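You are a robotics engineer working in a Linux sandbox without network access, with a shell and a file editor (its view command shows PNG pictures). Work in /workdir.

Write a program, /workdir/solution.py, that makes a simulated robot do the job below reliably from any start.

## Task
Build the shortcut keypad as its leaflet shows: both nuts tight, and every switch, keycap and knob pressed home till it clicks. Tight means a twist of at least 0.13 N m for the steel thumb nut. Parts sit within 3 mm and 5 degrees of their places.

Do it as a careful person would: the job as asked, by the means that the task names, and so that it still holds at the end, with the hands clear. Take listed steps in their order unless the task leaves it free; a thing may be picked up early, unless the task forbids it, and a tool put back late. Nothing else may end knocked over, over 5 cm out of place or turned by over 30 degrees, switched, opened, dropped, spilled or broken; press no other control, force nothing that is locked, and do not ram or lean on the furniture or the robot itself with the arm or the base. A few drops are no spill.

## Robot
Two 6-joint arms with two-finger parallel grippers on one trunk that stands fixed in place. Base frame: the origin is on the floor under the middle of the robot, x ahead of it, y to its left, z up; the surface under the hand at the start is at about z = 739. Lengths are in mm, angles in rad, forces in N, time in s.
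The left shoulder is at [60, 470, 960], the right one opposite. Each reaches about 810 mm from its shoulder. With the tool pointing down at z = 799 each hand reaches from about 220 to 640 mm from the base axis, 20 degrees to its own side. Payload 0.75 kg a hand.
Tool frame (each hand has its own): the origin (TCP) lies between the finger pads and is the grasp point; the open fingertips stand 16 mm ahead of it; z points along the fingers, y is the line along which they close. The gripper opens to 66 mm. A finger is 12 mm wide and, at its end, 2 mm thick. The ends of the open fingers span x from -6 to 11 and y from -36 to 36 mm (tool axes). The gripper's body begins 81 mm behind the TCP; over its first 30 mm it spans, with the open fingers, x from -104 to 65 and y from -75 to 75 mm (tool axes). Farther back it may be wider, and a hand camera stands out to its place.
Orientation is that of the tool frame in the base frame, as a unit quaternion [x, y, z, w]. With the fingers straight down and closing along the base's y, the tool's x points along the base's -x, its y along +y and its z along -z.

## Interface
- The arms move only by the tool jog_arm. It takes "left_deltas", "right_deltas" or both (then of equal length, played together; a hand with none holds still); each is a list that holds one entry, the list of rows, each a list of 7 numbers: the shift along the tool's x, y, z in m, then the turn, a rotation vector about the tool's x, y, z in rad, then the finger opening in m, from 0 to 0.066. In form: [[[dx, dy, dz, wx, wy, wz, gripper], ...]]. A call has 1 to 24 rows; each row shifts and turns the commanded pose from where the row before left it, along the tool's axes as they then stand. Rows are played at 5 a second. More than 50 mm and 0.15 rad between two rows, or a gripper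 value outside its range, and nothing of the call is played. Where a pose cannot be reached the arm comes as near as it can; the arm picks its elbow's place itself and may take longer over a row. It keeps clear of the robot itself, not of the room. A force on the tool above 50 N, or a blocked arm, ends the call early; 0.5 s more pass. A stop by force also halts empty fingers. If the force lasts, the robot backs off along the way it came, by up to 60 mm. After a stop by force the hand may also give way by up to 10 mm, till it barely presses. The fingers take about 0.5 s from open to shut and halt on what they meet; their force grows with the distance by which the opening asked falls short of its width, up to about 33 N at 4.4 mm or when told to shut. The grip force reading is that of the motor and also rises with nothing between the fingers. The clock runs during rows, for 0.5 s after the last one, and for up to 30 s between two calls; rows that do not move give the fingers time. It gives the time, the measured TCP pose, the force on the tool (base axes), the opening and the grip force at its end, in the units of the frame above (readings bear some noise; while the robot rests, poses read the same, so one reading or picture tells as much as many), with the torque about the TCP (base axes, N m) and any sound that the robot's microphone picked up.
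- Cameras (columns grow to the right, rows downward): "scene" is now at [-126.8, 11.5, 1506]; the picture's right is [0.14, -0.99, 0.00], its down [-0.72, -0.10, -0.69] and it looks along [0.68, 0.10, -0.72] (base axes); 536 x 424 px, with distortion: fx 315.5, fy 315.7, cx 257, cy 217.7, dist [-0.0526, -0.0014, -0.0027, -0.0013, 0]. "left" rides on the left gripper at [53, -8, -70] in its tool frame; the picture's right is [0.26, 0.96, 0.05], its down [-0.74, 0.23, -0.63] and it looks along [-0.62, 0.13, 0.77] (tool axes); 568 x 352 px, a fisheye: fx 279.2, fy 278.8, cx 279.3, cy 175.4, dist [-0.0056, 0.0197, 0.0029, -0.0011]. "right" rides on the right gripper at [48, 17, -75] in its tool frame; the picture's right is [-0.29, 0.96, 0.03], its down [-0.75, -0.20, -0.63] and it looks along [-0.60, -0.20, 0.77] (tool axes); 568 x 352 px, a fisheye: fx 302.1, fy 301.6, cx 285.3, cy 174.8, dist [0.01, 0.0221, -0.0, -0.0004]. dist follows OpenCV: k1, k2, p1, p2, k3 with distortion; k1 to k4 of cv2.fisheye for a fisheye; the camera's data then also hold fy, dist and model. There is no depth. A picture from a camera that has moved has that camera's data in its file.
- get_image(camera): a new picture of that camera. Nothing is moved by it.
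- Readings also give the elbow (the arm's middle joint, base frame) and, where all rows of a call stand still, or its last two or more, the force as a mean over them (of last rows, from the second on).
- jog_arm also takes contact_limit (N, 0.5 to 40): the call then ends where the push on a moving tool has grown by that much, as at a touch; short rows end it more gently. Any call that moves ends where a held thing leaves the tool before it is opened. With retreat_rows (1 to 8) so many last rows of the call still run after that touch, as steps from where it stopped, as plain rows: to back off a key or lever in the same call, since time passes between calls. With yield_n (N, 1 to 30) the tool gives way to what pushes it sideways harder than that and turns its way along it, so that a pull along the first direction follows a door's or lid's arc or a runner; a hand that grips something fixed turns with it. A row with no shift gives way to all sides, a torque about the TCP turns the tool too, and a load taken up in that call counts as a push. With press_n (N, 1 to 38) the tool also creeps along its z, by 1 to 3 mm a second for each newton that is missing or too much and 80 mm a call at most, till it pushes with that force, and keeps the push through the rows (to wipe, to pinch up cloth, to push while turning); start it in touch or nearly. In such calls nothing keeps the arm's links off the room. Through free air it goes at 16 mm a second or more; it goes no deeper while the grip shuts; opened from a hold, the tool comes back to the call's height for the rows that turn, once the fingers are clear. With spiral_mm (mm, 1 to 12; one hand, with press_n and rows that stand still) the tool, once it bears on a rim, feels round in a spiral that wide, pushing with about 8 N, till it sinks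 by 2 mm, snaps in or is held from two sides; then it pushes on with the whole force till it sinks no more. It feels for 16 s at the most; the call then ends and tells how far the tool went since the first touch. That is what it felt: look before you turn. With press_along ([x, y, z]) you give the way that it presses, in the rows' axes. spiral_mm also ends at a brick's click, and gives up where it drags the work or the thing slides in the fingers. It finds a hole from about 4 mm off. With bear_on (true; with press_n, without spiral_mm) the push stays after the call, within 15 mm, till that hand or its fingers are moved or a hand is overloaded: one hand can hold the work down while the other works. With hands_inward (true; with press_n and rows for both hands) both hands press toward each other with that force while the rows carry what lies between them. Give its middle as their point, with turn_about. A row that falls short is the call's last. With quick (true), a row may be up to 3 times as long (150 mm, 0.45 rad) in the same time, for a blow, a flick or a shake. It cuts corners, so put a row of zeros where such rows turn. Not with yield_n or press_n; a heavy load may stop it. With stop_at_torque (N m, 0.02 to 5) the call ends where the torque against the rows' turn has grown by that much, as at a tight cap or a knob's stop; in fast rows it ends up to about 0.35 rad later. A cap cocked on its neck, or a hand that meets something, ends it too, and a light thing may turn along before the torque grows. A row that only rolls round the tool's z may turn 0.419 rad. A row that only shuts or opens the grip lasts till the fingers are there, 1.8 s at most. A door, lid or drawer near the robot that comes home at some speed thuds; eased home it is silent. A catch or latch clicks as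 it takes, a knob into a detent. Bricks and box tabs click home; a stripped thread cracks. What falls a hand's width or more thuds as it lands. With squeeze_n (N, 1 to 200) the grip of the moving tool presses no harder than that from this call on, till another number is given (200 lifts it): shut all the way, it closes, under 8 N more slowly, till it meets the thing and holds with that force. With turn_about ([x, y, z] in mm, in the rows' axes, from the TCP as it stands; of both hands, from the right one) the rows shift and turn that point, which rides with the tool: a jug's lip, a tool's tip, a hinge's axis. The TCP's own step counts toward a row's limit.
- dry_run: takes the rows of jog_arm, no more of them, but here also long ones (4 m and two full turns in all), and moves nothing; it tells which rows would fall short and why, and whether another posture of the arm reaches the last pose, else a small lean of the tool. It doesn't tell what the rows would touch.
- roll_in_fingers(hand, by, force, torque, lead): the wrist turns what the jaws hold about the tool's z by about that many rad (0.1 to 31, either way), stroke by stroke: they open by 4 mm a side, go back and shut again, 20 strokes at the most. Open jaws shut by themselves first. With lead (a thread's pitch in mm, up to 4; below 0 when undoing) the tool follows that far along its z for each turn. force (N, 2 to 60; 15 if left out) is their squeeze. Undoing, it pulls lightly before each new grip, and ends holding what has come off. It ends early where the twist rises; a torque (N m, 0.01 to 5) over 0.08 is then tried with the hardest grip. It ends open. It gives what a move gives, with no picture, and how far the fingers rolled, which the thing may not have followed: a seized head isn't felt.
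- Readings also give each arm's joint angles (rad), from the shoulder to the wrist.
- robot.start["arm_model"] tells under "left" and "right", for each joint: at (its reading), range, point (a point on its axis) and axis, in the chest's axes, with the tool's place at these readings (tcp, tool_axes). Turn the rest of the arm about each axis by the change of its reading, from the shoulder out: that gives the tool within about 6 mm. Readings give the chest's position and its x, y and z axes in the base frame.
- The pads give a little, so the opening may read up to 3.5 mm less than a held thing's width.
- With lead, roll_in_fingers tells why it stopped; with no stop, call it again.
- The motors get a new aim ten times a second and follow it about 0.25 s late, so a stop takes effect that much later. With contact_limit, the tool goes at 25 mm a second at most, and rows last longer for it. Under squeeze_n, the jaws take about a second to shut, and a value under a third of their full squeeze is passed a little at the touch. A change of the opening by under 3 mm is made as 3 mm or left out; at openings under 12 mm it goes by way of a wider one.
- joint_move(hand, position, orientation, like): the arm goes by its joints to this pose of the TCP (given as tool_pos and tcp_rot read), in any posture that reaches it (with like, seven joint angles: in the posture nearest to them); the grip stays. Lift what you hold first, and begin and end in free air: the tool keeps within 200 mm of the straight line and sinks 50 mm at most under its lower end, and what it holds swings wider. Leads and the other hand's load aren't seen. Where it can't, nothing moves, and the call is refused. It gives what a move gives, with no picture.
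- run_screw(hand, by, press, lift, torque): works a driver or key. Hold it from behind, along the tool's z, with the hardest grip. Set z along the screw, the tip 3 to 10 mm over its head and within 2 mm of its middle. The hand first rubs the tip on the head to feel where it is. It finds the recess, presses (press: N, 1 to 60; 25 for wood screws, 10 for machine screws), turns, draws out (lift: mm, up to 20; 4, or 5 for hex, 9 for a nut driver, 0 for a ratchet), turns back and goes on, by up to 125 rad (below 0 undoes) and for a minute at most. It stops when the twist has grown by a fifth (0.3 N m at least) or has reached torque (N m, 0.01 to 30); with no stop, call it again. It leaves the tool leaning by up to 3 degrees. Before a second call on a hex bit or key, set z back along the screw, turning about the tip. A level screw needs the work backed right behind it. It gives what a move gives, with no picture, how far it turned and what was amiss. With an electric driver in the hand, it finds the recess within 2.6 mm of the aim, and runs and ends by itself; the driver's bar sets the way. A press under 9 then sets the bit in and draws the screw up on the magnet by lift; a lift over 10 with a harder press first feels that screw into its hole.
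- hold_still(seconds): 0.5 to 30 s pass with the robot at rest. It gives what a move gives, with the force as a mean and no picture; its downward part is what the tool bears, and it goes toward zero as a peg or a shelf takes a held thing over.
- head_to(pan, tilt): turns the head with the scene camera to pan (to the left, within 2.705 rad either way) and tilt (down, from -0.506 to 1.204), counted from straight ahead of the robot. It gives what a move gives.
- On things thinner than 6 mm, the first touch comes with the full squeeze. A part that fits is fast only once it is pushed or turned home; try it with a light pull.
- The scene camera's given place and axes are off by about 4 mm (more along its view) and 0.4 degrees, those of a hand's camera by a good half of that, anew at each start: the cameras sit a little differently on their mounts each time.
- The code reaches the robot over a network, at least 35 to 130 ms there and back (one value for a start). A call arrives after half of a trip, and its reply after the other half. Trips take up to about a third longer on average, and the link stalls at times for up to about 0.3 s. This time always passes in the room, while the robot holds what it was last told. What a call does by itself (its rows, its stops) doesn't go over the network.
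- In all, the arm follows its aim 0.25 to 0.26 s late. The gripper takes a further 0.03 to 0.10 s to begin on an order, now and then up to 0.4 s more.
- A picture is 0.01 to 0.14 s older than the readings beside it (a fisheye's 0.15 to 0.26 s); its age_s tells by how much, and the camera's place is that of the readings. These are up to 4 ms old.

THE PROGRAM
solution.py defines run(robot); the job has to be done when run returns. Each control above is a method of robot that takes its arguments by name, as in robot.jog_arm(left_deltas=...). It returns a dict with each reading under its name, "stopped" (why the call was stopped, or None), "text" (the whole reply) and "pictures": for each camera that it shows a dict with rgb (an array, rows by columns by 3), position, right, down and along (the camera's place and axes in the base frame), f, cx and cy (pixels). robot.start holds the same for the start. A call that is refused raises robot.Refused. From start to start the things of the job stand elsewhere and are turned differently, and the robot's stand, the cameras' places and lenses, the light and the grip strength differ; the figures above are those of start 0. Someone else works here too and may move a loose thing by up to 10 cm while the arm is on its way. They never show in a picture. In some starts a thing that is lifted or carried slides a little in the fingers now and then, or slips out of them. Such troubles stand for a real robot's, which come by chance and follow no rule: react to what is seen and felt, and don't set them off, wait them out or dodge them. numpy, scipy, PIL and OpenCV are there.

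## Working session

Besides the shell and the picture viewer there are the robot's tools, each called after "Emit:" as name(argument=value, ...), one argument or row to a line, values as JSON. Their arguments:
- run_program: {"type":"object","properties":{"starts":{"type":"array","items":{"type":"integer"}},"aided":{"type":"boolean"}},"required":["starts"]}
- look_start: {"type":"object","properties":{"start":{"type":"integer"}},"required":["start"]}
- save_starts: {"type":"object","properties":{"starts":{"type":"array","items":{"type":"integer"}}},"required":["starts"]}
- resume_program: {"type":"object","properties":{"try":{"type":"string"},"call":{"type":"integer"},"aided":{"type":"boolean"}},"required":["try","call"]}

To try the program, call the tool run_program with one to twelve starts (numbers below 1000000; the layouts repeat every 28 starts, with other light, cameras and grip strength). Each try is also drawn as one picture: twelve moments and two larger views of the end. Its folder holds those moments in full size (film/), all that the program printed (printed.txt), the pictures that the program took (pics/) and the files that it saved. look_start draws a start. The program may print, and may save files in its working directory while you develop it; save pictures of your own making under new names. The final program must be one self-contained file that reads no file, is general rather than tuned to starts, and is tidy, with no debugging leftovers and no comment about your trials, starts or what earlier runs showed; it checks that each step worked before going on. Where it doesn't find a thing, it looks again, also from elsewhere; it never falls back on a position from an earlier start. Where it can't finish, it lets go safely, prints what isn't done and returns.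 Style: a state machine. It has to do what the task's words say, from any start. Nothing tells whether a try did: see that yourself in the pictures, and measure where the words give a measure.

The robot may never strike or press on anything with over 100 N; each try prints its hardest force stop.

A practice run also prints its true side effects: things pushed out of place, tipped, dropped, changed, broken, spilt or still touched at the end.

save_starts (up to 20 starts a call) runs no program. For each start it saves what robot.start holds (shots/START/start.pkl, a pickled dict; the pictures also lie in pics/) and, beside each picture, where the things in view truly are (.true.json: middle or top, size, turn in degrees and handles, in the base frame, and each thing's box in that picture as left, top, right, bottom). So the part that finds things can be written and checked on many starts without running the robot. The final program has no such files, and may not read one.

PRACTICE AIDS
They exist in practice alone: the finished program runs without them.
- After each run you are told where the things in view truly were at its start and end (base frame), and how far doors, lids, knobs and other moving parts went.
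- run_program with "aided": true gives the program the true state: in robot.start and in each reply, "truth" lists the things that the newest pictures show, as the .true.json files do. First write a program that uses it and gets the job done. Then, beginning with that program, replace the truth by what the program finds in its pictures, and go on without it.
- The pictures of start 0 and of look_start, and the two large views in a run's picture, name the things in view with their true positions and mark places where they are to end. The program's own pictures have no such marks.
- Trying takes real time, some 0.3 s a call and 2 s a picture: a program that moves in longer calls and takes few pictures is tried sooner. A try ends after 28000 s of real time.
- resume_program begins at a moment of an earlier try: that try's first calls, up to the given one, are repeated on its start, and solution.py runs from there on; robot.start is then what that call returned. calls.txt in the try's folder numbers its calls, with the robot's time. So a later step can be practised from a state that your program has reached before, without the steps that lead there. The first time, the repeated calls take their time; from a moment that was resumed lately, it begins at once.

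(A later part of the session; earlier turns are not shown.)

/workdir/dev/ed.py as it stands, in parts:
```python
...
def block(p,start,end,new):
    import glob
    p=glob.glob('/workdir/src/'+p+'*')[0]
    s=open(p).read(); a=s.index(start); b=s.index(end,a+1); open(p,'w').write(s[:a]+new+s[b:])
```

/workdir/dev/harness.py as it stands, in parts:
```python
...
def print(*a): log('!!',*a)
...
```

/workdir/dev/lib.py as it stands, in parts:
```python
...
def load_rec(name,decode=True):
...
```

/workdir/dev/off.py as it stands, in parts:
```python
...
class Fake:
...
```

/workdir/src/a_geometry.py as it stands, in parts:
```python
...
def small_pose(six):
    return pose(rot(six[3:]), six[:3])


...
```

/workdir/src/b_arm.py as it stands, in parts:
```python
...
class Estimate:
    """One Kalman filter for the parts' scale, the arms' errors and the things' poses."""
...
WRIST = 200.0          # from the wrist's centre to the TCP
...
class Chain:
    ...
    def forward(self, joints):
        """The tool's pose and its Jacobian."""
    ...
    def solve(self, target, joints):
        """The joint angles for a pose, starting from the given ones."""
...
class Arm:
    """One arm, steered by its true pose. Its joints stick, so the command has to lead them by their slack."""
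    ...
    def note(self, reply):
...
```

Emit:
run_program(
  starts=[29,31,32,37],
  aided=true,
)

```text
start 29: the program ran to its end; ended at 232 s after 159 calls; force stops 0; side effects: none; picture: runs/039_start29/film.png
truly, at the start (base frame, mm): keypad base middle [494.0, -1.0, 752.0], turned -85.0 degrees; keypad circuit board middle [346.0, 177.0, 757.0], turned -64.0 degrees; switch plate middle [314.0, -191.0, 749.0], turned 76.0 degrees; steel thumb nut middle [465.0, -174.0, 742.0], turned 56.0 degrees; steel thumb nut middle [572.0, 221.0, 742.0], turned -149.0 degrees; green key switch middle [416.0, 35.0, 746.0], turned 60.0 degrees; orange key switch middle [461.0, 257.0, 752.0], turned 134.0 degrees; yellow key switch middle [394.0, -56.0, 746.0], turned 91.0 degrees; red key switch middle [448.0, 192.0, 752.0], turned 60.0 degrees; pink key switch middle [591.0, 260.0, 746.0], turned 177.0 degrees; blue key switch middle [492.0, 200.0, 752.0], turned 117.0 degrees; white key switch middle [524.0, 286.0, 746.0], turned 114.0 degrees; green keycap middle [400.0, -214.0, 742.0], turned 123.0 degrees; orange keycap middle [565.0, 89.0, 742.0], turned 62.0 degrees; yellow keycap middle [434.0, -232.0, 742.0], turned 84.0 degrees; red keycap middle [569.0, -257.0, 742.0], turned -85.0 degrees
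truly, at the end (base frame, mm): keypad base middle [494.0, -1.0, 752.0], turned -85.0 degrees; keypad circuit board middle [420.0, -11.0, 748.0], turned -88.0 degrees; switch plate middle [314.0, -191.0, 749.0], turned 76.0 degrees; green key switch middle [342.0, 37.0, 745.0], turned 80.0 degrees; yellow key switch middle [371.0, -55.0, 745.0], turned 89.0 degrees; green keycap middle [400.0, -214.0, 742.0], turned 123.0 degrees; orange keycap middle [565.0, 89.0, 742.0], turned 62.0 degrees; yellow keycap middle [434.0, -232.0, 742.0], turned 84.0 degrees; red keycap middle [569.0, -257.0, 742.0], turned -85.0 degrees; pink keycap middle [384.0, -97.0, 742.0], turned -88.0 degrees; blue keycap middle [571.0, 47.0, 742.0], turned -154.0 degrees; white keycap middle [390.0, -349.0, 742.0], turned -166.0 degrees; black knob middle [261.0, 185.0, 745.0], turned -148.0 degrees; green shorts middle [379.0, 501.0, 768.0], its own corners (two of the hem, then the upper outer ends) [[334.0, 531.0, 738.0], [368.0, 420.0, 738.0], [414.0, 460.0, 741.0], [433.0, 495.0, 738.0]], the middle of its top edge [489.0, 482.0, 757.0], 23% lying open; power lead middle [427.0, -452.0, 739.0]; blue network lead middle [475.0, -368.0, 740.0]

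start 31: the program ran to its end; ended at 242 s after 160 calls; force stops 0; side effects: none; picture: runs/039_start31/film.png
truly, at the start (base frame, mm): keypad base middle [469.0, -45.0, 740.0], turned 96.0 degrees; keypad circuit board middle [330.0, 227.0, 745.0], turned -82.0 degrees; switch plate middle [315.0, -3.0, 738.0], turned 90.0 degrees; steel thumb nut middle [266.0, 269.0, 730.0], turned 94.0 degrees; steel thumb nut middle [555.0, -6.0, 730.0], turned 0.0 degrees; blue key switch middle [282.0, 371.0, 734.0], turned 10.0 degrees; orange key switch middle [498.0, 132.0, 734.0], turned -144.0 degrees; yellow key switch middle [417.0, 172.0, 734.0], turned -31.0 degrees; green key switch middle [275.0, 136.0, 734.0], turned 149.0 degrees; pink key switch middle [383.0, 294.0, 734.0], turned 92.0 degrees; red key switch middle [625.0, 341.0, 734.0], turned -56.0 degrees; white key switch middle [508.0, 275.0, 740.0], turned -118.0 degrees; blue keycap middle [451.0, -220.0, 730.0], turned 46.0 degrees; orange keycap middle [430.0, 117.0, 730.0], turned -164.0 degrees; yellow keycap middle [298.0, -139.0, 730.0], turned 127.0 degrees; green keycap middle [356.0, -183.0, 730.0], turned -122.0 degrees
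truly, at the end (base frame, mm): keypad base middle [469.0, -45.0, 740.0], turned 96.0 degrees; keypad circuit board middle [469.0, -43.0, 761.0], turned 97.0 degrees; switch plate middle [315.0, -3.0, 738.0], turned 90.0 degrees; steel thumb nut middle [266.0, 269.0, 730.0], turned 94.0 degrees; steel thumb nut middle [555.0, -6.0, 730.0], turned 0.0 degrees; blue key switch middle [282.0, 371.0, 734.0], turned 10.0 degrees; yellow key switch middle [417.0, 172.0, 734.0], turned -31.0 degrees; green key switch middle [275.0, 136.0, 734.0], turned 149.0 degrees; pink key switch middle [383.0, 294.0, 734.0], turned 92.0 degrees; blue keycap middle [451.0, -220.0, 730.0], turned 46.0 degrees; orange keycap middle [430.0, 117.0, 730.0], turned -164.0 degrees; yellow keycap middle [298.0, -139.0, 730.0], turned 127.0 degrees; green keycap middle [356.0, -183.0, 730.0], turned -122.0 degrees; red keycap middle [384.0, 13.0, 730.0], turned -48.0 degrees; white keycap middle [427.0, 217.0, 730.0], turned 12.0 degrees; black knob middle [497.0, -202.0, 733.0], turned -83.0 degrees

start 32: the program ran to its end; ended at 469 s after 299 calls; force stops 0; side effects: none; picture: runs/039_start32/film.png
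truly, at the start (base frame, mm): keypad base middle [475.0, -86.0, 752.0], turned -95.0 degrees; keypad circuit board middle [287.0, -186.0, 747.0], turned 77.0 degrees; switch plate middle [338.0, 82.0, 759.0], turned -93.0 degrees; steel thumb nut middle [473.0, -448.0, 742.0], turned 71.0 degrees; steel thumb nut middle [362.0, -318.0, 742.0], turned 114.0 degrees; blue key switch middle [543.0, -18.0, 746.0], turned 152.0 degrees; orange key switch middle [569.0, 216.0, 746.0], turned -75.0 degrees; yellow key switch middle [542.0, 44.0, 746.0], turned -130.0 degrees; green key switch middle [617.0, 163.0, 746.0], turned -44.0 degrees; pink key switch middle [435.0, 184.0, 752.0], turned 89.0 degrees; red key switch middle [555.0, 88.0, 746.0], turned 128.0 degrees; white key switch middle [281.0, 98.0, 746.0], turned -23.0 degrees; blue keycap middle [370.0, -84.0, 742.0], turned -64.0 degrees; orange keycap middle [539.0, -87.0, 742.0], turned 169.0 degrees; yellow keycap middle [382.0, -151.0, 742.0], turned -127.0 degrees; green keycap middle [402.0, -264.0, 742.0], turned 149.0 degrees
truly, at the end (base frame, mm): keypad base middle [432.0, -47.0, 752.0], turned -90.0 degrees; keypad circuit board middle [410.0, -44.0, 766.0], turned -89.0 degrees; switch plate middle [338.0, 82.0, 759.0], turned -93.0 degrees; steel thumb nut middle [473.0, -448.0, 742.0], turned 71.0 degrees; steel thumb nut middle [362.0, -318.0, 742.0], turned 114.0 degrees; blue key switch middle [543.0, -18.0, 746.0], turned 152.0 degrees; yellow key switch middle [542.0, 44.0, 746.0], turned -130.0 degrees; green key switch middle [617.0, 163.0, 746.0], turned -44.0 degrees; pink key switch middle [435.0, 184.0, 752.0], turned 89.0 degrees; red key switch middle [555.0, 88.0,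 746.0], turned 128.0 degrees; white key switch middle [281.0, 98.0, 746.0], turned -23.0 degrees; blue keycap middle [370.0, -84.0, 742.0], turned -64.0 degrees; orange keycap middle [539.0, -87.0, 742.0], turned 169.0 degrees; yellow keycap middle [382.0, -151.0, 742.0], turned -127.0 degrees; green keycap middle [402.0, -264.0, 742.0], turned 149.0 degrees; pink keycap middle [555.0, -353.0, 742.0], turned 91.0 degrees

start 37: the program ran to its end; ended at 430 s after 264 calls; force stops 0; side effects: none; picture: runs/039_start37/film.png
truly, at the start (base frame, mm): keypad base middle [474.0, 52.0, 751.0], turned 91.0 degrees; keypad circuit board middle [282.0, 250.0, 756.0], turned -92.0 degrees; switch plate middle [339.0, -83.0, 749.0], turned -73.0 degrees; steel thumb nut middle [371.0, 158.0, 742.0], turned 155.0 degrees; steel thumb nut middle [483.0, -131.0, 742.0], turned 83.0 degrees; blue key switch middle [418.0, 355.0, 752.0], turned -9.0 degrees; orange key switch middle [479.0, 200.0, 746.0], turned 19.0 degrees; yellow key switch middle [447.0, 198.0, 746.0], turned 23.0 degrees; green key switch middle [573.0, 353.0, 746.0], turned -147.0 degrees; pink key switch middle [291.0, 372.0, 746.0], turned -170.0 degrees; red key switch middle [390.0, 100.0, 746.0], turned -83.0 degrees; white key switch middle [352.0, 264.0, 746.0], turned -72.0 degrees; blue keycap middle [438.0, -112.0, 742.0], turned -113.0 degrees; orange keycap middle [337.0, -217.0, 742.0], turned 6.0 degrees; yellow keycap middle [408.0, 62.0, 742.0], turned -135.0 degrees; green keycap middle [542.0, 83.0, 742.0], turned 103.0 degrees
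truly, at the end (base frame, mm): keypad base middle [458.0, 34.0, 751.0], turned 89.0 degrees; keypad circuit board middle [458.0, 34.0, 765.0], turned 89.0 degrees; switch plate middle [339.0, -83.0, 749.0], turned -73.0 degrees; steel thumb nut middle [371.0, 158.0, 742.0], turned 155.0 degrees; pink key switch middle [291.0, 372.0, 746.0], turned -170.0 degrees; red key switch middle [390.0, 100.0, 746.0], turned -83.0 degrees; blue keycap middle [438.0, -112.0, 742.0], turned -113.0 degrees; orange keycap middle [337.0, -217.0, 742.0], turned 6.0 degrees; yellow keycap middle [408.0, 62.0, 742.0], turned -135.0 degrees; green keycap middle [542.0, 83.0, 742.0], turned 103.0 degrees; black knob middle [266.0, -83.0, 745.0], turned -35.0 degrees; black knob middle [482.0, -279.0, 745.0], turned -36.0 degrees; green shorts middle [308.0, 560.0, 768.0], its own corners (two of the hem, then the upper outer ends) [[261.0, 585.0, 738.0], [305.0, 478.0, 738.0], [346.0, 522.0, 741.0], [362.0, 559.0, 738.0]], the middle of its top edge [420.0, 550.0, 757.0], 23% lying open; power lead middle [481.0, -472.0, 739.0]; switch rack middle [435.0, 298.0, 740.0], turned -83.0 degrees; blue network lead middle [484.0, -347.0, 740.0]
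```

```bash
cd /workdir && for s in 29 31; do echo == $s; cut -c1-220 runs/039_start$s/out.txt; done
```

```text
== 29
0 t0 LOOK_ROUND circuit board cpu0
38 t82 SURVEY circuit board cpu15
93 t147  parts 18 of 47 missing [] worst 0.85 scale 0.986
93 t147 MAKE_ROOM circuit board cpu28
93 t147  keypad [490.  -3.] -> [490.  -3.]
93 t147 FIND circuit board cpu28
95 t161    fit board s0.83 v0.84 m0.5 [-0.3 -0.1 -0.1 -0.   0.  -0.1]
95 t161 PLAN left direct lean 0.20 at [341. 214. 764.] hind 0.00
95 t161 PICK circuit board cpu28
97 t163    fit board s0.78 v0.66 m0.6 [-0.1  0.2  0.2  0.  -0.  -0. ]
99 t165    fit board s0.72 v0.65 m0.9 [-0.1 -0.   0.4 -0.  -0.  -0. ]
101 t167    fit board s0.69 v0.62 m0.6 [-0.1  0.1  0.2  0.  -0.   0. ]
102 t168    gap 9.8
103 t169 CARRY circuit board cpu29
105 t173    fit board s0.70 v0.50 m0.5 [-0.2  0.1  0.1 -0.7 -0.  -0.1]
105 t173    fit keypad s0.71 v0.19 m0.4 [ 0.  -0.1  0.2 -0.  -0.   0.1]
105 t173   at [ -2.  -35.6  48.7  -1.    0.4  -0. ] [ -2.  -36.1  49.2] [ -2.  -36.2  47.8] ('keypad circuit board', [458.0, -3.0, 795.0], -85.0, 1, 783.0)
106 t175    move left [502.  32. 797.] miss [-0.9  0.7 -4. ]
107 t175    fit board s0.71 v0.49 m0.6 [ 0.1  0.   0.1 -0.5 -0.2 -0. ]
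107 t175 !! circuit board: the keypad is not where it was
107 t175 RECOVER circuit board cpu29
108 t176    move left [503.  32. 822.] miss [ 0.4 -1.4  6.3]
110 t178 CARRY circuit board cpu29
112 t180    fit board s0.70 v0.50 m0.4 [-0.1  0.1 -0.1  0.   0.1  0.1]
112 t180    fit keypad s0.72 v0.19 m0.4 [ 0.1 -0.2  0.2 -0.  -0.   0. ]
112 t180   at [  0.  -35.4  45.7  -0.2   0.2   0.1] [  0.  -36.1  46. ] [  0.  -35.9  45.4] ('keypad circuit board', [458.0, -5.0, 792.0], -85.0, 2, 780.0)
113 t182    move left [501.  32. 797.] miss [-0.9  2.4 -4. ]
114 t182    fit board s0.69 v0.50 m0.4 [ 0.1 -0.   0.  -0.3 -0.1 -0. ]
114 t182 !! circuit board: the keypad is not where it was
114 t182 RECOVER circuit board cpu29
115 t184    move left [502.  30. 822.] miss [-0.2 -0.2  5.6]
117 t185 CARRY circuit board cpu29
119 t187    fit board s0.69 v0.50 m0.6 [ 0.   0.  -0.   0.5  0.1  0.1]
119 t187    fit keypad s0.69 v0.20 m0.3 [ 0.2  0.1  0.2 -0.  -0.   0. ]
119 t187   at [ -1.2 -35.   46.7   0.4   0.1   0.2] [ -1.2 -35.8  47. ] [ -1.2 -35.2  46.6] ('keypad circuit board', [458.0, -4.0, 793.0], -85.0, 2, 781.0)
121 t189    fit board s0.70 v0.50 m0.3 [ 0.1 -0.   0.  -0.  -0.   0. ]
121 t189 !! circuit board: the keypad is not where it was
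121 t189 RECOVER circuit board cpu29
122 t191    move left [503.  30. 822.] miss [ 0.5 -1.   5.3]
124 t193 CARRY circuit board cpu29
125 t195    move left [467.  29. 803.] miss [ 2.9 -1.1  9.1]
126 t195    fit board s0.70 v0.50 m0.3 [-0.   0.  -0.   0.3  0.1  0. ]
126 t195    fit keypad s0.71 v0.20 m0.2 [-0.4  0.1  0.  -0.   0.   0.1]
126 t195   at [ -1.1 -37.8  41.1  -0.3   0.2   0.1] [ -1.2 -38.5  41.5] [ -1.2 -38.2  40.7] ('keypad circuit board', [456.0, -4.0, 787.0], -85.0, 1, 776.0)
127 t197    move left [502.  33. 797.] miss [-0.5  0.8 -5.4]
128 t197    fit board s0.71 v0.50 m0.3 [ 0.1 -0.   0.   0.2 -0.   0. ]
128 t197 !! circuit board: the keypad is not where it was
128 t197 RECOVER circuit board cpu29
129 t198    move left [502.  32. 822.] miss [ 0.3 -0.9  4.9]
131 t200 CARRY circuit board cpu29
132 t202    move left [467.  30. 803.] miss [ 1.5 -0.7  3.9]
133 t202    fit board s0.72 v0.50 m0.3 [-0.1  0.  -0.   0.2  0.   0. ]
133 t202    fit keypad s0.71 v0.19 m0.3 [ 0.1 -0.2  0.1  0.   0.  -0.1]
133 t202   at [ -0.7 -36.2  46.2  -0.1   0.3   0.1] [ -0.7 -36.9  46.6] [ -0.7 -36.6  45.7] ('keypad circuit board', [457.0, -5.0, 792.0], -85.0, 1, 781.0)
134 t204    move left [502.  33. 797.] miss [-0.9  1.  -4.6]
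135 t204    fit board s0.71 v0.50 m0.2 [ 0.1 -0.   0.  -0.1 -0.   0. ]
135 t204 !! circuit board: the keypad is not where it was
135 t204 RECOVER circuit board cpu29
136 t206    move left [503.  32. 822.] miss [ 0.8 -1.9  5.2]
138 t207 CARRY circuit board cpu30
140 t209    fit board s0.72 v0.50 m0.3 [-0.1  0.  -0.   0.1  0.1  0. ]
140 t209    fit keypad s0.69 v0.18 m0.2 [-0.1  0.5  0.1 -0.   0.   0. ]
140 t209   at [ -1.3 -35.   48.5   0.3  -0.1   0.1] [ -1.3 -35.6  48.4] [ -1.3 -35.3  48.7] ('keypad circuit board', [458.0, -4.0, 794.0], -85.0, 1, 783.0)
141 t211    move left [502.  33. 797.] miss [-0.3  0.5 -4. ]
142 t211    fit board s0.72 v0.50 m0.4 [ 0.1  0.   0.  -0.3 -0.1  0. ]
142 t211 !! circuit board: the keypad is not where it was
142 t211 RECOVER circuit board cpu30
145 t215 CARRY circuit board cpu30
146 t217    move left [467.  30. 804.] miss [0.8 0.6 4.3]
147 t217    fit board s0.71 v0.50 m0.4 [-0.1 -0.  -0.   0.3  0.1  0. ]
147 t217    fit keypad s0.70 v0.19 m0.3 [ 0.3 -0.2  0.1 -0.  -0.  -0. ]
147 t217   at [  0.4 -35.8  45.7   0.2   0.3   0.1] [  0.4 -36.5  46.3] [  0.4 -36.1  45.1] ('keypad circuit board', [458.0, -6.0, 792.0], -85.0, 1, 780.0)
148 t219    move left [502.  33. 797.] miss [-1.2  1.3 -3.7]
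149 t219    fit board s0.71 v0.50 m0.5 [ 0.1  0.  -0.  -0.5 -0.1  0. ]
149 t219 !! circuit board: the keypad is not where it was
149 t219 RECOVER circuit board cpu30
150 t220    move left [503.  31. 822.] miss [-0.3  0.1  4.1]
152 t222 CARRY circuit board cpu30
153 t224    move left [467.  30. 804.] miss [ 0.6 -2.2  6.1]
154 t224    fit board s0.71 v0.50 m0.3 [-0.1 -0.  -0.   0.3  0.1 -0. ]
154 t224    fit keypad s0.70 v0.19 m0.5 [-0.  -0.2  0.2 -0.  -0.   0. ]
154 t224   at [ -1.8 -35.1  43.4  -0.    0.5   0.2] [ -1.9 -36.   44.3] [ -1.9 -35.2  42.6] ('keypad circuit board', [458.0, -3.0, 790.0], -84.0, 1, 778.0)
155 t226    move left [502.  33. 797.] miss [-0.6  1.4 -5.2]
156 t226    fit board s0.71 v0.50 m0.3 [ 0.1  0.  -0.  -0.2 -0.1  0. ]
156 t226 !! circuit board: the keypad is not where it was
156 t226 FINISH circuit board cpu30
159 t232 !! Not done: circuit board, switch plate, thumb nut 1, thumb nut 2, switch 1, switch 2, switch 3, switch 4, switch 5, switch 6, switch 7, keycap 1, keycap 2, keycap 3, keycap 4, keycap 5, keycap 6, keycap 7, kno
159 t232 END
== 31
0 t0 LOOK_ROUND circuit board cpu0
38 t83 SURVEY circuit board cpu16
93 t147  parts 18 of 45 missing [] worst 0.50 scale 0.942
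93 t147 MAKE_ROOM circuit board cpu32
93 t147  keypad [471. -49.] -> [471. -49.]
93 t147 FIND circuit board cpu32
95 t164    fit board s0.85 v1.00 m1.0 [-0.  -0.7  0.1 -0.1  0.  -0.1]
95 t164 PLAN left direct lean -0.20 at [351. 185. 754.] hind 0.00
95 t164 PICK circuit board cpu32
97 t167    fit board s0.78 v0.44 m1.6 [ 0.5  0.5  0.6  0.1 -0.1 -0. ]
99 t168    fit board s0.69 v0.41 m0.6 [ 0.1  0.2  0.2  0.  -0.  -0. ]
101 t170    fit board s0.62 v0.39 m1.4 [ 0.2  0.5  0.2  0.  -0.  -0. ]
102 t171    gap 9.2
103 t172    move left [351. 185. 779.] miss [ 2.3 -2.6  3.8]
103 t172 CARRY circuit board cpu32
105 t180    move left [487.  -6. 791.] miss [ 5.4 -7.3 -4.3]
106 t180    fit board s0.68 v0.28 m1.4 [-0.3  0.9 -0.2 -0.7 -0.2 -1.2]
106 t180    fit keypad s0.78 v0.16 m0.7 [ 0.2  0.  -0.1 -0.   0.  -0.2]
106 t180   at [  7.7 -29.8  55.5  -1.2   0.4  -1.1] [  8.4 -29.7  55.9] [  8.4 -33.6  54.7] ('keypad circuit board', [498.0, -34.0, 787.0], 95.0, 1, 776.0)
107 t182    move left [452. -10. 785.] miss [ 1.7 -1.   7.2]
108 t182    fit board s0.69 v0.28 m0.5 [ 0.1 -0.1  0.1  0.1  0.1  0.1]
108 t182 !! circuit board: the keypad is not where it was
108 t182 RECOVER circuit board cpu33
111 t186 CARRY circuit board cpu33
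112 t188    move left [487.  -7. 791.] miss [ 6.6 -7.  -4.8]
113 t188    fit board s0.66 v0.28 m0.5 [-0.  -0.1 -0.1 -0.1 -0.1  0.2]
113 t188    fit keypad s0.78 v0.16 m0.1 [ 0.  -0.1 -0.1 -0.  -0.  -0. ]
113 t188   at [  8.  -29.   55.7  -0.6   0.3   0.3] [  8.5 -31.4  56.1] [  8.5 -30.2  55.1] ('keypad circuit board', [498.0, -34.0, 788.0], 96.0, 0, 777.0)
114 t190    move left [452. -10. 785.] miss [ 1.2 -1.8  7.5]
115 t190    fit board s0.69 v0.28 m0.3 [ 0.1 -0.1  0.   0.   0.   0.1]
115 t190 !! circuit board: the keypad is not where it was
115 t190 RECOVER circuit board cpu33
116 t192    move left [451.  -8. 813.] miss [ 1.7 -1.1  3.6]
118 t193 CARRY circuit board cpu33
119 t195    move left [487.  -6. 791.] miss [ 5.5 -8.6 -6. ]
120 t195    fit board s0.64 v0.28 m0.5 [-0.1 -0.1 -0.1  0.1 -0.1  0.2]
120 t195    fit keypad s0.76 v0.16 m0.3 [-0.7 -0.5 -0.1 -0.  -0.  -0.1]
120 t195   at [  9.8 -30.2  56.8  -0.1   0.3   0.1] [ 10.4 -32.3  57.3] [ 10.4 -32.   56.3] ('keypad circuit board', [499.0, -33.0, 789.0], 96.0, 1, 778.0)
121 t197    move left [453. -10. 785.] miss [ 2.2 -1.8  6.3]
122 t197    fit board s0.69 v0.28 m0.3 [ 0.1 -0.   0.   0.   0.1  0.1]
122 t197 !! circuit board: the keypad is not where it was
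122 t197 RECOVER circuit board cpu33
123 t199    move left [451.  -8. 813.] miss [ 2.3 -1.7  4.7]
125 t201 CARRY circuit board cpu33
126 t203    move left [488.  -7. 791.] miss [ 7.4 -8.4 -8. ]
127 t203    fit board s0.66 v0.28 m0.4 [-0.1 -0.1 -0.1 -0.  -0.1  0.1]
127 t203    fit keypad s0.79 v0.16 m0.3 [ 0.5  0.7 -0.1 -0.  -0.   0.1]
127 t203   at [  8.8 -29.   59.   -0.2   0.4   0. ] [  9.4 -30.8  59.7] [  9.4 -30.8  58.2] ('keypad circuit board', [497.0, -34.0, 790.0], 96.0, 1, 779.0)
128 t205    move left [452. -10. 785.] miss [ 2.8 -2.4  5.4]
129 t205    fit board s0.69 v0.27 m0.3 [ 0.1 -0.   0.   0.1  0.1  0. ]
129 t205 !! circuit board: the keypad is not where it was
129 t205 RECOVER circuit board cpu33
130 t207    move left [449.  -7. 813.] miss [ 1.3 -1.2  3.8]
132 t208 CARRY circuit board cpu33
133 t210    move left [487.  -7. 791.] miss [ 8.1 -6.9 -6.6]
134 t210    fit board s0.63 v0.28 m0.3 [-0.  -0.1 -0.1 -0.  -0.1  0.1]
134 t210    fit keypad s0.78 v0.16 m0.0 [ 0.  -0.  -0.  -0.  -0.  -0.1]
134 t210   at [  7.9 -27.5  57.3  -0.3   0.2  -0. ] [  8.4 -29.2  57.5] [  8.4 -29.2  56.9] ('keypad circuit board', [496.0, -35.0, 789.0], 96.0, 0, 778.0)
135 t212    move left [452. -10. 785.] miss [ 1.4 -1.9  6.2]
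136 t212    fit board s0.69 v0.28 m0.1 [ 0. -0.  0.  0.  0. -0.]
136 t212 !! circuit board: the keypad is not where it was
136 t212 RECOVER circuit board cpu33
137 t214    move left [451.  -8. 813.] miss [ 0.3 -0.3  4.7]
139 t216 CARRY circuit board cpu33
140 t218    move left [487.  -7. 791.] miss [ 5.7 -7.7 -7.4]
141 t218    fit board s0.66 v0.28 m0.4 [-0.1 -0.  -0.1  0.  -0.1  0.1]
141 t218    fit keypad s0.78 v0.16 m0.2 [ 0.2 -0.1 -0.1 -0.  -0.   0.1]
141 t218   at [  8.3 -30.2  58.2  -0.5   0.5   0.1] [  8.8 -32.4  59.1] [  8.8 -31.9  57.2] ('keypad circuit board', [498.0, -34.0, 790.0], 96.0, 1, 779.0)
142 t220    move left [452. -10. 785.] miss [ 1.5 -0.9  7.5]
143 t220    fit board s0.69 v0.28 m0.4 [ 0.1 -0.   0.   0.   0.   0. ]
143 t220 !! circuit board: the keypad is not where it was
143 t220 RECOVER circuit board cpu34
144 t222    move left [451.  -9. 813.] miss [ 1.6 -1.1  5.8]
146 t224 CARRY circuit board cpu34
147 t226    move left [487.  -6. 791.] miss [ 4.4 -7.8 -6.2]
148 t226    fit board s0.64 v0.28 m0.3 [ 0.1 -0.  -0.  -0.2  0.   0.1]
148 t226    fit keypad s0.79 v0.16 m0.2 [-0.4  0.3 -0.1 -0.  -0.  -0.1]
148 t226   at [  8.7 -31.5  57.2  -0.9   0.5  -0. ] [  9.2 -33.4  57.9] [  9.2 -33.5  56.2] ('keypad circuit board', [500.0, -33.0, 789.0], 96.0, 1, 778.0)
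149 t227    move left [452. -10. 785.] miss [ 2.5 -0.8  5.9]
150 t227    fit board s0.68 v0.28 m0.3 [ 0.1 -0.   0.   0.2  0.   0. ]
150 t227 !! circuit board: the keypad is not where it was
150 t227 RECOVER circuit board cpu34
153 t231 CARRY circuit board cpu34
154 t233    move left [487.  -7. 791.] miss [ 7.7 -8.1 -5.9]
155 t233    fit board s0.62 v0.28 m0.2 [-0.  -0.  -0.  -0.1 -0.   0.1]
155 t233    fit keypad s0.77 v0.16 m0.1 [-0.  -0.2 -0.1 -0.  -0.  -0. ]
155 t233   at [  9.  -27.9  56.5  -0.3   0.2   0.1] [  9.6 -29.8  56.7] [  9.6 -29.5  56.2] ('keypad circuit board', [496.0, -34.0, 788.0], 96.0, 0, 778.0)
156 t235    move left [452. -10. 785.] miss [ 1.5 -1.2  6.9]
157 t235    fit board s0.69 v0.28 m0.1 [-0.  0.  0.  0.  0. -0.]
157 t235 !! circuit board: the keypad is not where it was
157 t235 FINISH circuit board cpu34
160 t242 !! Not done: circuit board, switch plate, thumb nut 1, thumb nut 2, switch 1, switch 2, switch 3, switch 4, switch 5, switch 6, switch 7, keycap 1, keycap 2, keycap 3, keycap 4, keycap 5, keycap 6, keycap 7, kno
160 t242 END
```

```bash
cd /workdir && for s in 32 37; do echo == $s; grep -v "fit " runs/039_start$s/out.txt | cut -c1-200 | sed -n 6,32p; done; python3 dev/show.py 039_start29 2 1.3 101 105 107 114
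```

```text
== 32
93 t149 SLIDE circuit board cpu25
94 t162    move left [497.  12. 799.] miss [-1.3  1.6 -4.1]
96 t164    move left [497.  12. 774.] miss [-1.6  1.2 -4.2]
100 t168    gap 10.9
107 t178    unsettled [-0.41  0.32  0.5  -0.  ]
108 t179    gap 10.9
111 t187    move left [469.  74. 826.] miss [ 0.5 -1.7  9.3]
113 t190    move right [ 471. -120.  826.] miss [1.7 1.5 6.3]
116 t196 MAKE_ROOM circuit board cpu25
116 t196  keypad [457. -26.] -> [457. -26.]
116 t196 FIND circuit board cpu26
118 t198 PLAN right direct lean -0.10 at [ 286. -149.  755.] hind 0.00
118 t198 PICK circuit board cpu26
125 t207    gap 9.9
126 t209 CARRY circuit board cpu26
129 t217   at [  2.4 -34.9  50.8  -0.9  -0.8  -0.2] [  2.5 -35.3  49.2] [  2.5 -35.8  52.1] ('keypad circuit board', [421.0, -28.0, 797.0], -91.0, 2, 784.0)
131 t219   at [-0.3  1.4 45.2  0.1 -0.1 -0.2] [-0.2  1.7 45.1] [-0.2  1.2 45.4] ('keypad circuit board', [456.0, -26.0, 791.0], -91.0, 0, 780.0)
131 t219 THREAD circuit board cpu26
132 t220    move right [465. -61. 792.] miss [0.7 1.1 4.3]
138 t226    unsettled [ 0.09  0.04  0.03 -0.  ]
139 t226   at [ 0.2 -0.  36.4  0.1  0.9  0.2] [ 0.1 -0.4 38.1] [ 0.1  0.4 34.8] ('keypad circuit board', [454.0, -27.0, 782.0], -91.0, 1, 771.0)
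141 t231   at [ 0.1 -1.  34.3  0.2  1.2 -0.3] [ 0.2 -0.4 36.4] [ 0.1 -1.6 32.2] ('keypad circuit board', [454.0, -26.0, 780.0], -91.0, 1, 768.0)
143 t236   at [ 0.5 -0.  31.4  1.   0.6  0. ] [ 0.5 -0.1 32.6] [ 0.5  0.  30.5] ('keypad circuit board', [456.0, -27.0, 778.0], -91.0, 1, 766.0)
145 t241   at [ 1.8  0.  29.7  0.7  0.8 -0.2] [ 1.9  0.4 31.2] [ 1.9 -0.3 28.5] ('keypad circuit board', [455.0, -28.0, 776.0], -91.0, 1, 764.0)
147 t246   at [ 2.4 -0.5 28.4  0.8  1.1 -0. ] [ 2.4 -0.4 30.4] [ 2.4 -0.5 26.7] ('keypad circuit board', [454.0, -29.0, 775.0], -91.0, 1, 762.0)
149 t251   at [ 1.6  0.2 27.3  1.   2.1 -0.4] [ 1.8  0.8 31.2] [ 1.6 -0.4 23.9] ('keypad circuit board', [455.0, -29.0, 774.0], -91.0, 2, 759.0)
151 t256   at [ 1.   0.6 27.9  1.2  2.7 -0.3] [ 1.2  1.1 32.9] [ 0.9  0.1 23.4] ('keypad circuit board', [454.0, -28.0, 774.0], -90.0, 3, 759.0)
== 37
92 t144 SLIDE circuit board cpu30
93 t161    move left [468. 140. 796.] miss [-0.6 -0.5 -4. ]
99 t166    gap 3.0
106 t177    unsettled [ 0.26 -0.03  1.88 -0.  ]
107 t178    gap 10.5
110 t186    move left [470. 120. 826.] miss [ 0.7 -0.   6.4]
113 t193    move right [ 320. -440.  900.] miss [-2.5  1.3 -3.5]
115 t195 MAKE_ROOM circuit board cpu30
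115 t195  keypad [477.  29.] -> [477.  29.]
115 t195 FIND circuit board cpu30
117 t198 PLAN left direct lean -0.01 at [303. 214. 763.] hind 0.00
117 t198 PICK circuit board cpu30
126 t207    gap 9.2
127 t208 CARRY circuit board cpu30
130 t216   at [  1.5 -36.3  52.1   0.2   0.    0.3] [  1.5 -39.6  52.2] [  1.5 -38.4  52.1] ('keypad circuit board', [509.0, 33.0, 795.0], 90.0, 0, 785.0)
131 t218    move left [457.  63. 796.] miss [ 1.5 -1.5  7.1]
132 t218   at [ 1.9  1.4 35.7  0.1 -0.4  0.1] [ 2.   1.3 35. ] [ 2.   1.8 36.5] ('keypad circuit board', [472.0, 33.0, 780.0], 90.0, 1, 769.0)
132 t218 THREAD circuit board cpu31
133 t220    move left [457.  63. 788.] miss [ 1.1 -1.7  4.4]
136 t222   at [ 1.  -0.  35.  -0.1  1.   0.1] [ 1.  -0.3 36.7] [ 1.   0.2 33.2] ('keypad circuit board', [473.0, 32.0, 779.0], 90.0, 1, 768.0)
138 t226   at [ 0.5  2.7 33.5  0.4  1.2  0.1] [ 0.6  2.7 35.7] [ 0.5  3.  31.6] ('keypad circuit board', [471.0, 32.0, 778.0], 90.0, 1, 766.0)
140 t231   at [ 1.9  1.3 33.4  0.3  0.8 -0.2] [ 2.   1.7 34.8] [ 2.   1.1 32.1] ('keypad circuit board', [472.0, 33.0, 778.0], 90.0, 1, 767.0)
142 t236   at [ 0.5  2.4 32.3  0.2  0.5 -0.1] [ 0.5  2.7 33.2] [ 0.5  2.5 31.5] ('keypad circuit board', [471.0, 31.0, 777.0], 90.0, 1, 766.0)
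144 t241   at [ 1.6 -0.  31.  -0.1  0.6  0.1] [ 1.7 -0.2 32. ] [ 1.7  0.1 30. ] ('keypad circuit board', [472.0, 32.0, 775.0], 90.0, 0, 765.0)
146 t246   at [-0.6  0.9 30.4  0.   0.2 -0.1] [-0.7  1.1 30.8] [-0.7  0.9 30.1] ('keypad circuit board', [471.0, 30.0, 775.0], 90.0, 0, 765.0)
148 t251   at [ 4.   0.4 28.1 -0.1 -0.3  0.2] [ 4.2  0.1 27.6] [ 4.2  0.7 28.6] ('keypad circuit board', [471.0, 34.0, 773.0], 90.0, 1, 762.0)
150 t256 !! circuit board: the keypad is not where it was
[101, 105, 107, 114]
```

View /workdir/tmp/m.png

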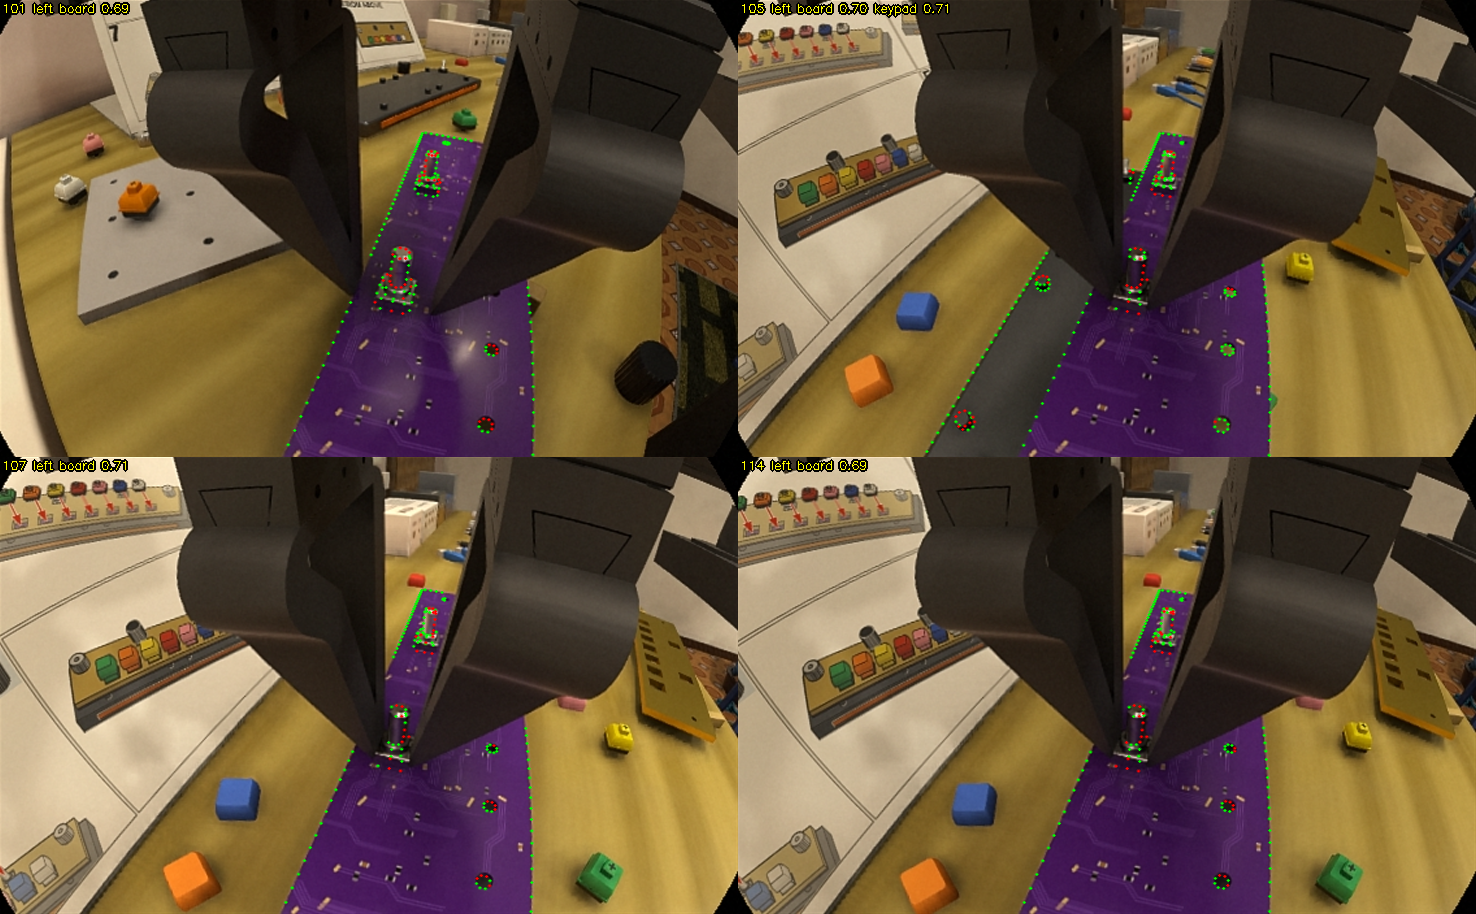

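```bash
cd /workdir && cat dev/lib.py && cat > dev/fric.py <<'E'
exec(open('/workdir/dev/off.py').read())
from scipy.optimize import least_squares
def data(run,side):
    rec=load_rec(run,False); st=rec[0][2]
    a=Arm(Fake(st),side,Estimate()); cmd=a.command.copy(); aim=a.aim; D=[]; q0=a.joints
    for n,kw,r in rec[1:]:
        if n=='jog_arm' and isinstance(r,dict) and side+'_deltas' in kw:
            A=[]
            for row in kw[side+'_deltas'][0]:
                cmd=cmd@small_pose(np.r_[np.array(row[:3])*1000,row[3:6]]); aim=a.chain.solve(cmd,aim); A.append(aim)
            a.note(r)
            if r['stopped'] or 'out of reach' in r['text']: break
            D.append((r['n'],np.array(A),a.joints,np.r_[r[side+'_contact_force'],r[side+'_torque']]))
    return a,q0,D
def feats(a,q):
    T,J=a.chain.forward(q); Jw=J[:3]+np.cross(J[3:].T,-WRIST*T[:3,2]).T
    B=np.linalg.solve(J,np.block([[np.eye(3),np.cross(T[:3,3]-[400,0,900],np.eye(3))],[np.zeros((3,3)),np.eye(3)]]))
    return -J[2]/500,-Jw[2]/500,B
E
cat > tmp/b.py <<'E'
exec(open('/workdir/dev/fric.py').read())
for run,upto in (('039_start29',155),('039_start31',155),('039_start32',93),('039_start37',92)):
  for side in ('left','right'):
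    a,q0,D=data(run,side); D=[d for d in D if d[0]<=upto]
    F=[[feats(a,q) for q in d[1]] for d in D]
    def sim(p):
        W,sl,dr,dw,ld=p[:6],p[6:12],p[12:18],p[18:24],p[24:30]; q=q0; R=[]
        for d,f in zip(D,F):
            for aim,(l,lw,B) in zip(d[1],f):
                g=dr*l+dw*lw; c=aim+B@(W*[1,1,1,1e-3,1e-3,1e-3])+g*1e-3; s=np.abs(sl+ld*np.abs(l))*1e-3
                q=np.clip(q,c-s,c+s)
            R.append((d[2]-q)*1e3); q=d[2]
        return np.array(R)
    p0=np.r_[np.zeros(6),Arm.SLACK*1e3,Arm.DROOP*1e3,np.zeros(12)]
    r=least_squares(lambda p:np.r_[sim(p).ravel()/2,(p-p0)/np.r_[[20]*6,[10]*6,[20]*6,[10]*6,[10]*6]],p0,loss='soft_l1',max_nfev=15)
    p=r.x; print(run,side,len(D),'rms',sim(p).std(0).round(1),'W',p[:6].round(0),'slack',p[6:12].round(1),'droop',p[13:17].round(0),'dw',p[19:21].round(0),'ld',p[25:29].round(0))
E
time python3 tmp/b.py
```

```text
import pickle,glob,sys,os,json
sys.path.insert(0,'/workdir/dev')
from plot import plot,grid
import numpy as np, cv2
np.set_printoptions(precision=2,suppress=True,linewidth=220)
def rundir(name):
    return sorted(glob.glob(f'/workdir/runs/{name}'))[-1]
def load_rec(name,decode=True):
    out=[]
    with open(rundir(name)+'/rec.pkl','rb') as f:
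        while True:
            try: e=pickle.load(f)
            except EOFError: break
            if decode and isinstance(e[2],dict):
                for c in e[2].get('pictures',{}).values(): c['rgb']=cv2.imdecode(c.pop('png'),1)
            out.append(e)
    return out
def save(name,rgb): cv2.imwrite('/workdir/tmp/'+name,np.ascontiguousarray(np.clip(rgb,0,255).astype(np.uint8)[...,::-1]))
def shot(s): return pickle.load(open(f'/workdir/shots/{s}/start.pkl','rb'))
def zoom(rgb,c,r,k,lines=(),text='',dots=()):
    rx,ry=(r,r) if np.isscalar(r) else r
    M=np.array([[k,0,k*(rx-c[0])],[0,k,k*(ry-c[1])]],float)
    im=cv2.warpAffine(np.clip(rgb,0,255).astype(np.uint8),M,(int(2*rx*k),int(2*ry*k)),flags=cv2.INTER_CUBIC)
    for pts,col in lines:
        cv2.polylines(im,[((np.asarray(pts)*k+M[:,2])*16).astype(np.int32)],False,col,1,cv2.LINE_AA,4)
    for pts,col in dots:
        for p in np.asarray(pts).reshape(-1,2)*k+M[:,2]:
            if abs(p).max()<1e4: cv2.circle(im,(int(p[0]*16),int(p[1]*16)),14,col,-1,cv2.LINE_AA,4)
    im=im[::-1,::-1].copy()
    for i,t in enumerate(text.split('\n')):
        cv2.putText(im,t,(2,12+13*i),0,0.4,(0,0,0),3); cv2.putText(im,t,(2,12+13*i),0,0.4,(255,255,0),1)
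    return im
039_start29 left 55 rms [2.  5.1 7.7 2.9 5.4 3.8] W [-1.  1. -2.  5.  0. -1.] slack [3.  8.  6.7 1.6 1.6 3. ] droop [19.  5. 21.  9.] dw [7. 6.] ld [10. -3.  5.  8.]
039_start29 right 36 rms [1.5 2.6 4.5 1.3 4.1 2.7] W [-1. -1. -2. -3.  3.  0.] slack [ 2.8  5.9  2.7 -0.9  5.5  2.6] droop [14. 10. 30. -3.] dw [11. -1.] ld [ 13.   6.  -5. -11.]
039_start31 left 56 rms [2.6 4.  6.7 2.5 4.9 4.3] W [-0.  0. -2.  3.  2.  0.] slack [ 2.1 10.7  7.3  1.9  3.   2. ] droop [19.  5. 31.  9.] dw [6. 6.] ld [ 9. -1. -4.  6.]
039_start31 right 35 rms [2.  5.1 8.1 1.8 3.9 3. ] W [ 0. -0.  0.  2.  0. -2.] slack [2.  8.6 6.6 1.1 5.5 4.8] droop [ 11.  29.  26. -37.] dw [ 16. -20.] ld [12.  7.  1. 11.]
039_start32 left 27 rms [2.2 4.  6.7 2.  4.4 3.7] W [-0. -0. -0. -0.  1. -1.] slack [2.4 9.1 2.5 0.6 3.9 3.7] droop [19.  4. 28. 24.] dw [ 6. 12.] ld [11. 10.  8. 12.]
039_start32 right 21 rms [1.6 4.7 7.1 2.1 5.1 3.4] W [-1. -1. -5. -5.  8. -0.] slack [2.1 1.5 1.1 2.3 3.9 2.2] droop [14.  5. -4. 11.] dw [6. 3.] ld [21. 12. -1.  1.]
039_start37 left 26 rms [4.3 5.4 9.9 1.9 6.5 5.3] W [ 0.  0. -2.  3.  2.  0.] slack [ 3.  13.4  7.5  2.   3.4  3.2] droop [ 7. 12.  6. 16.] dw [16.  2.] ld [ 7. -0.  2. -5.]
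039_start37 right 21 rms [2.2 3.6 6.2 2.9 5.9 3.6] W [ 1.  1.  0.  0. -1.  0.] slack [  2.   13.1 -24.    2.    1.8  -0. ] droop [27.  3. 25. 27.] dw [-1. 11.] ld [  5.  34.  10. -11.]
real	0m7.228s
user	0m8.877s
sys	0m0.132s
```

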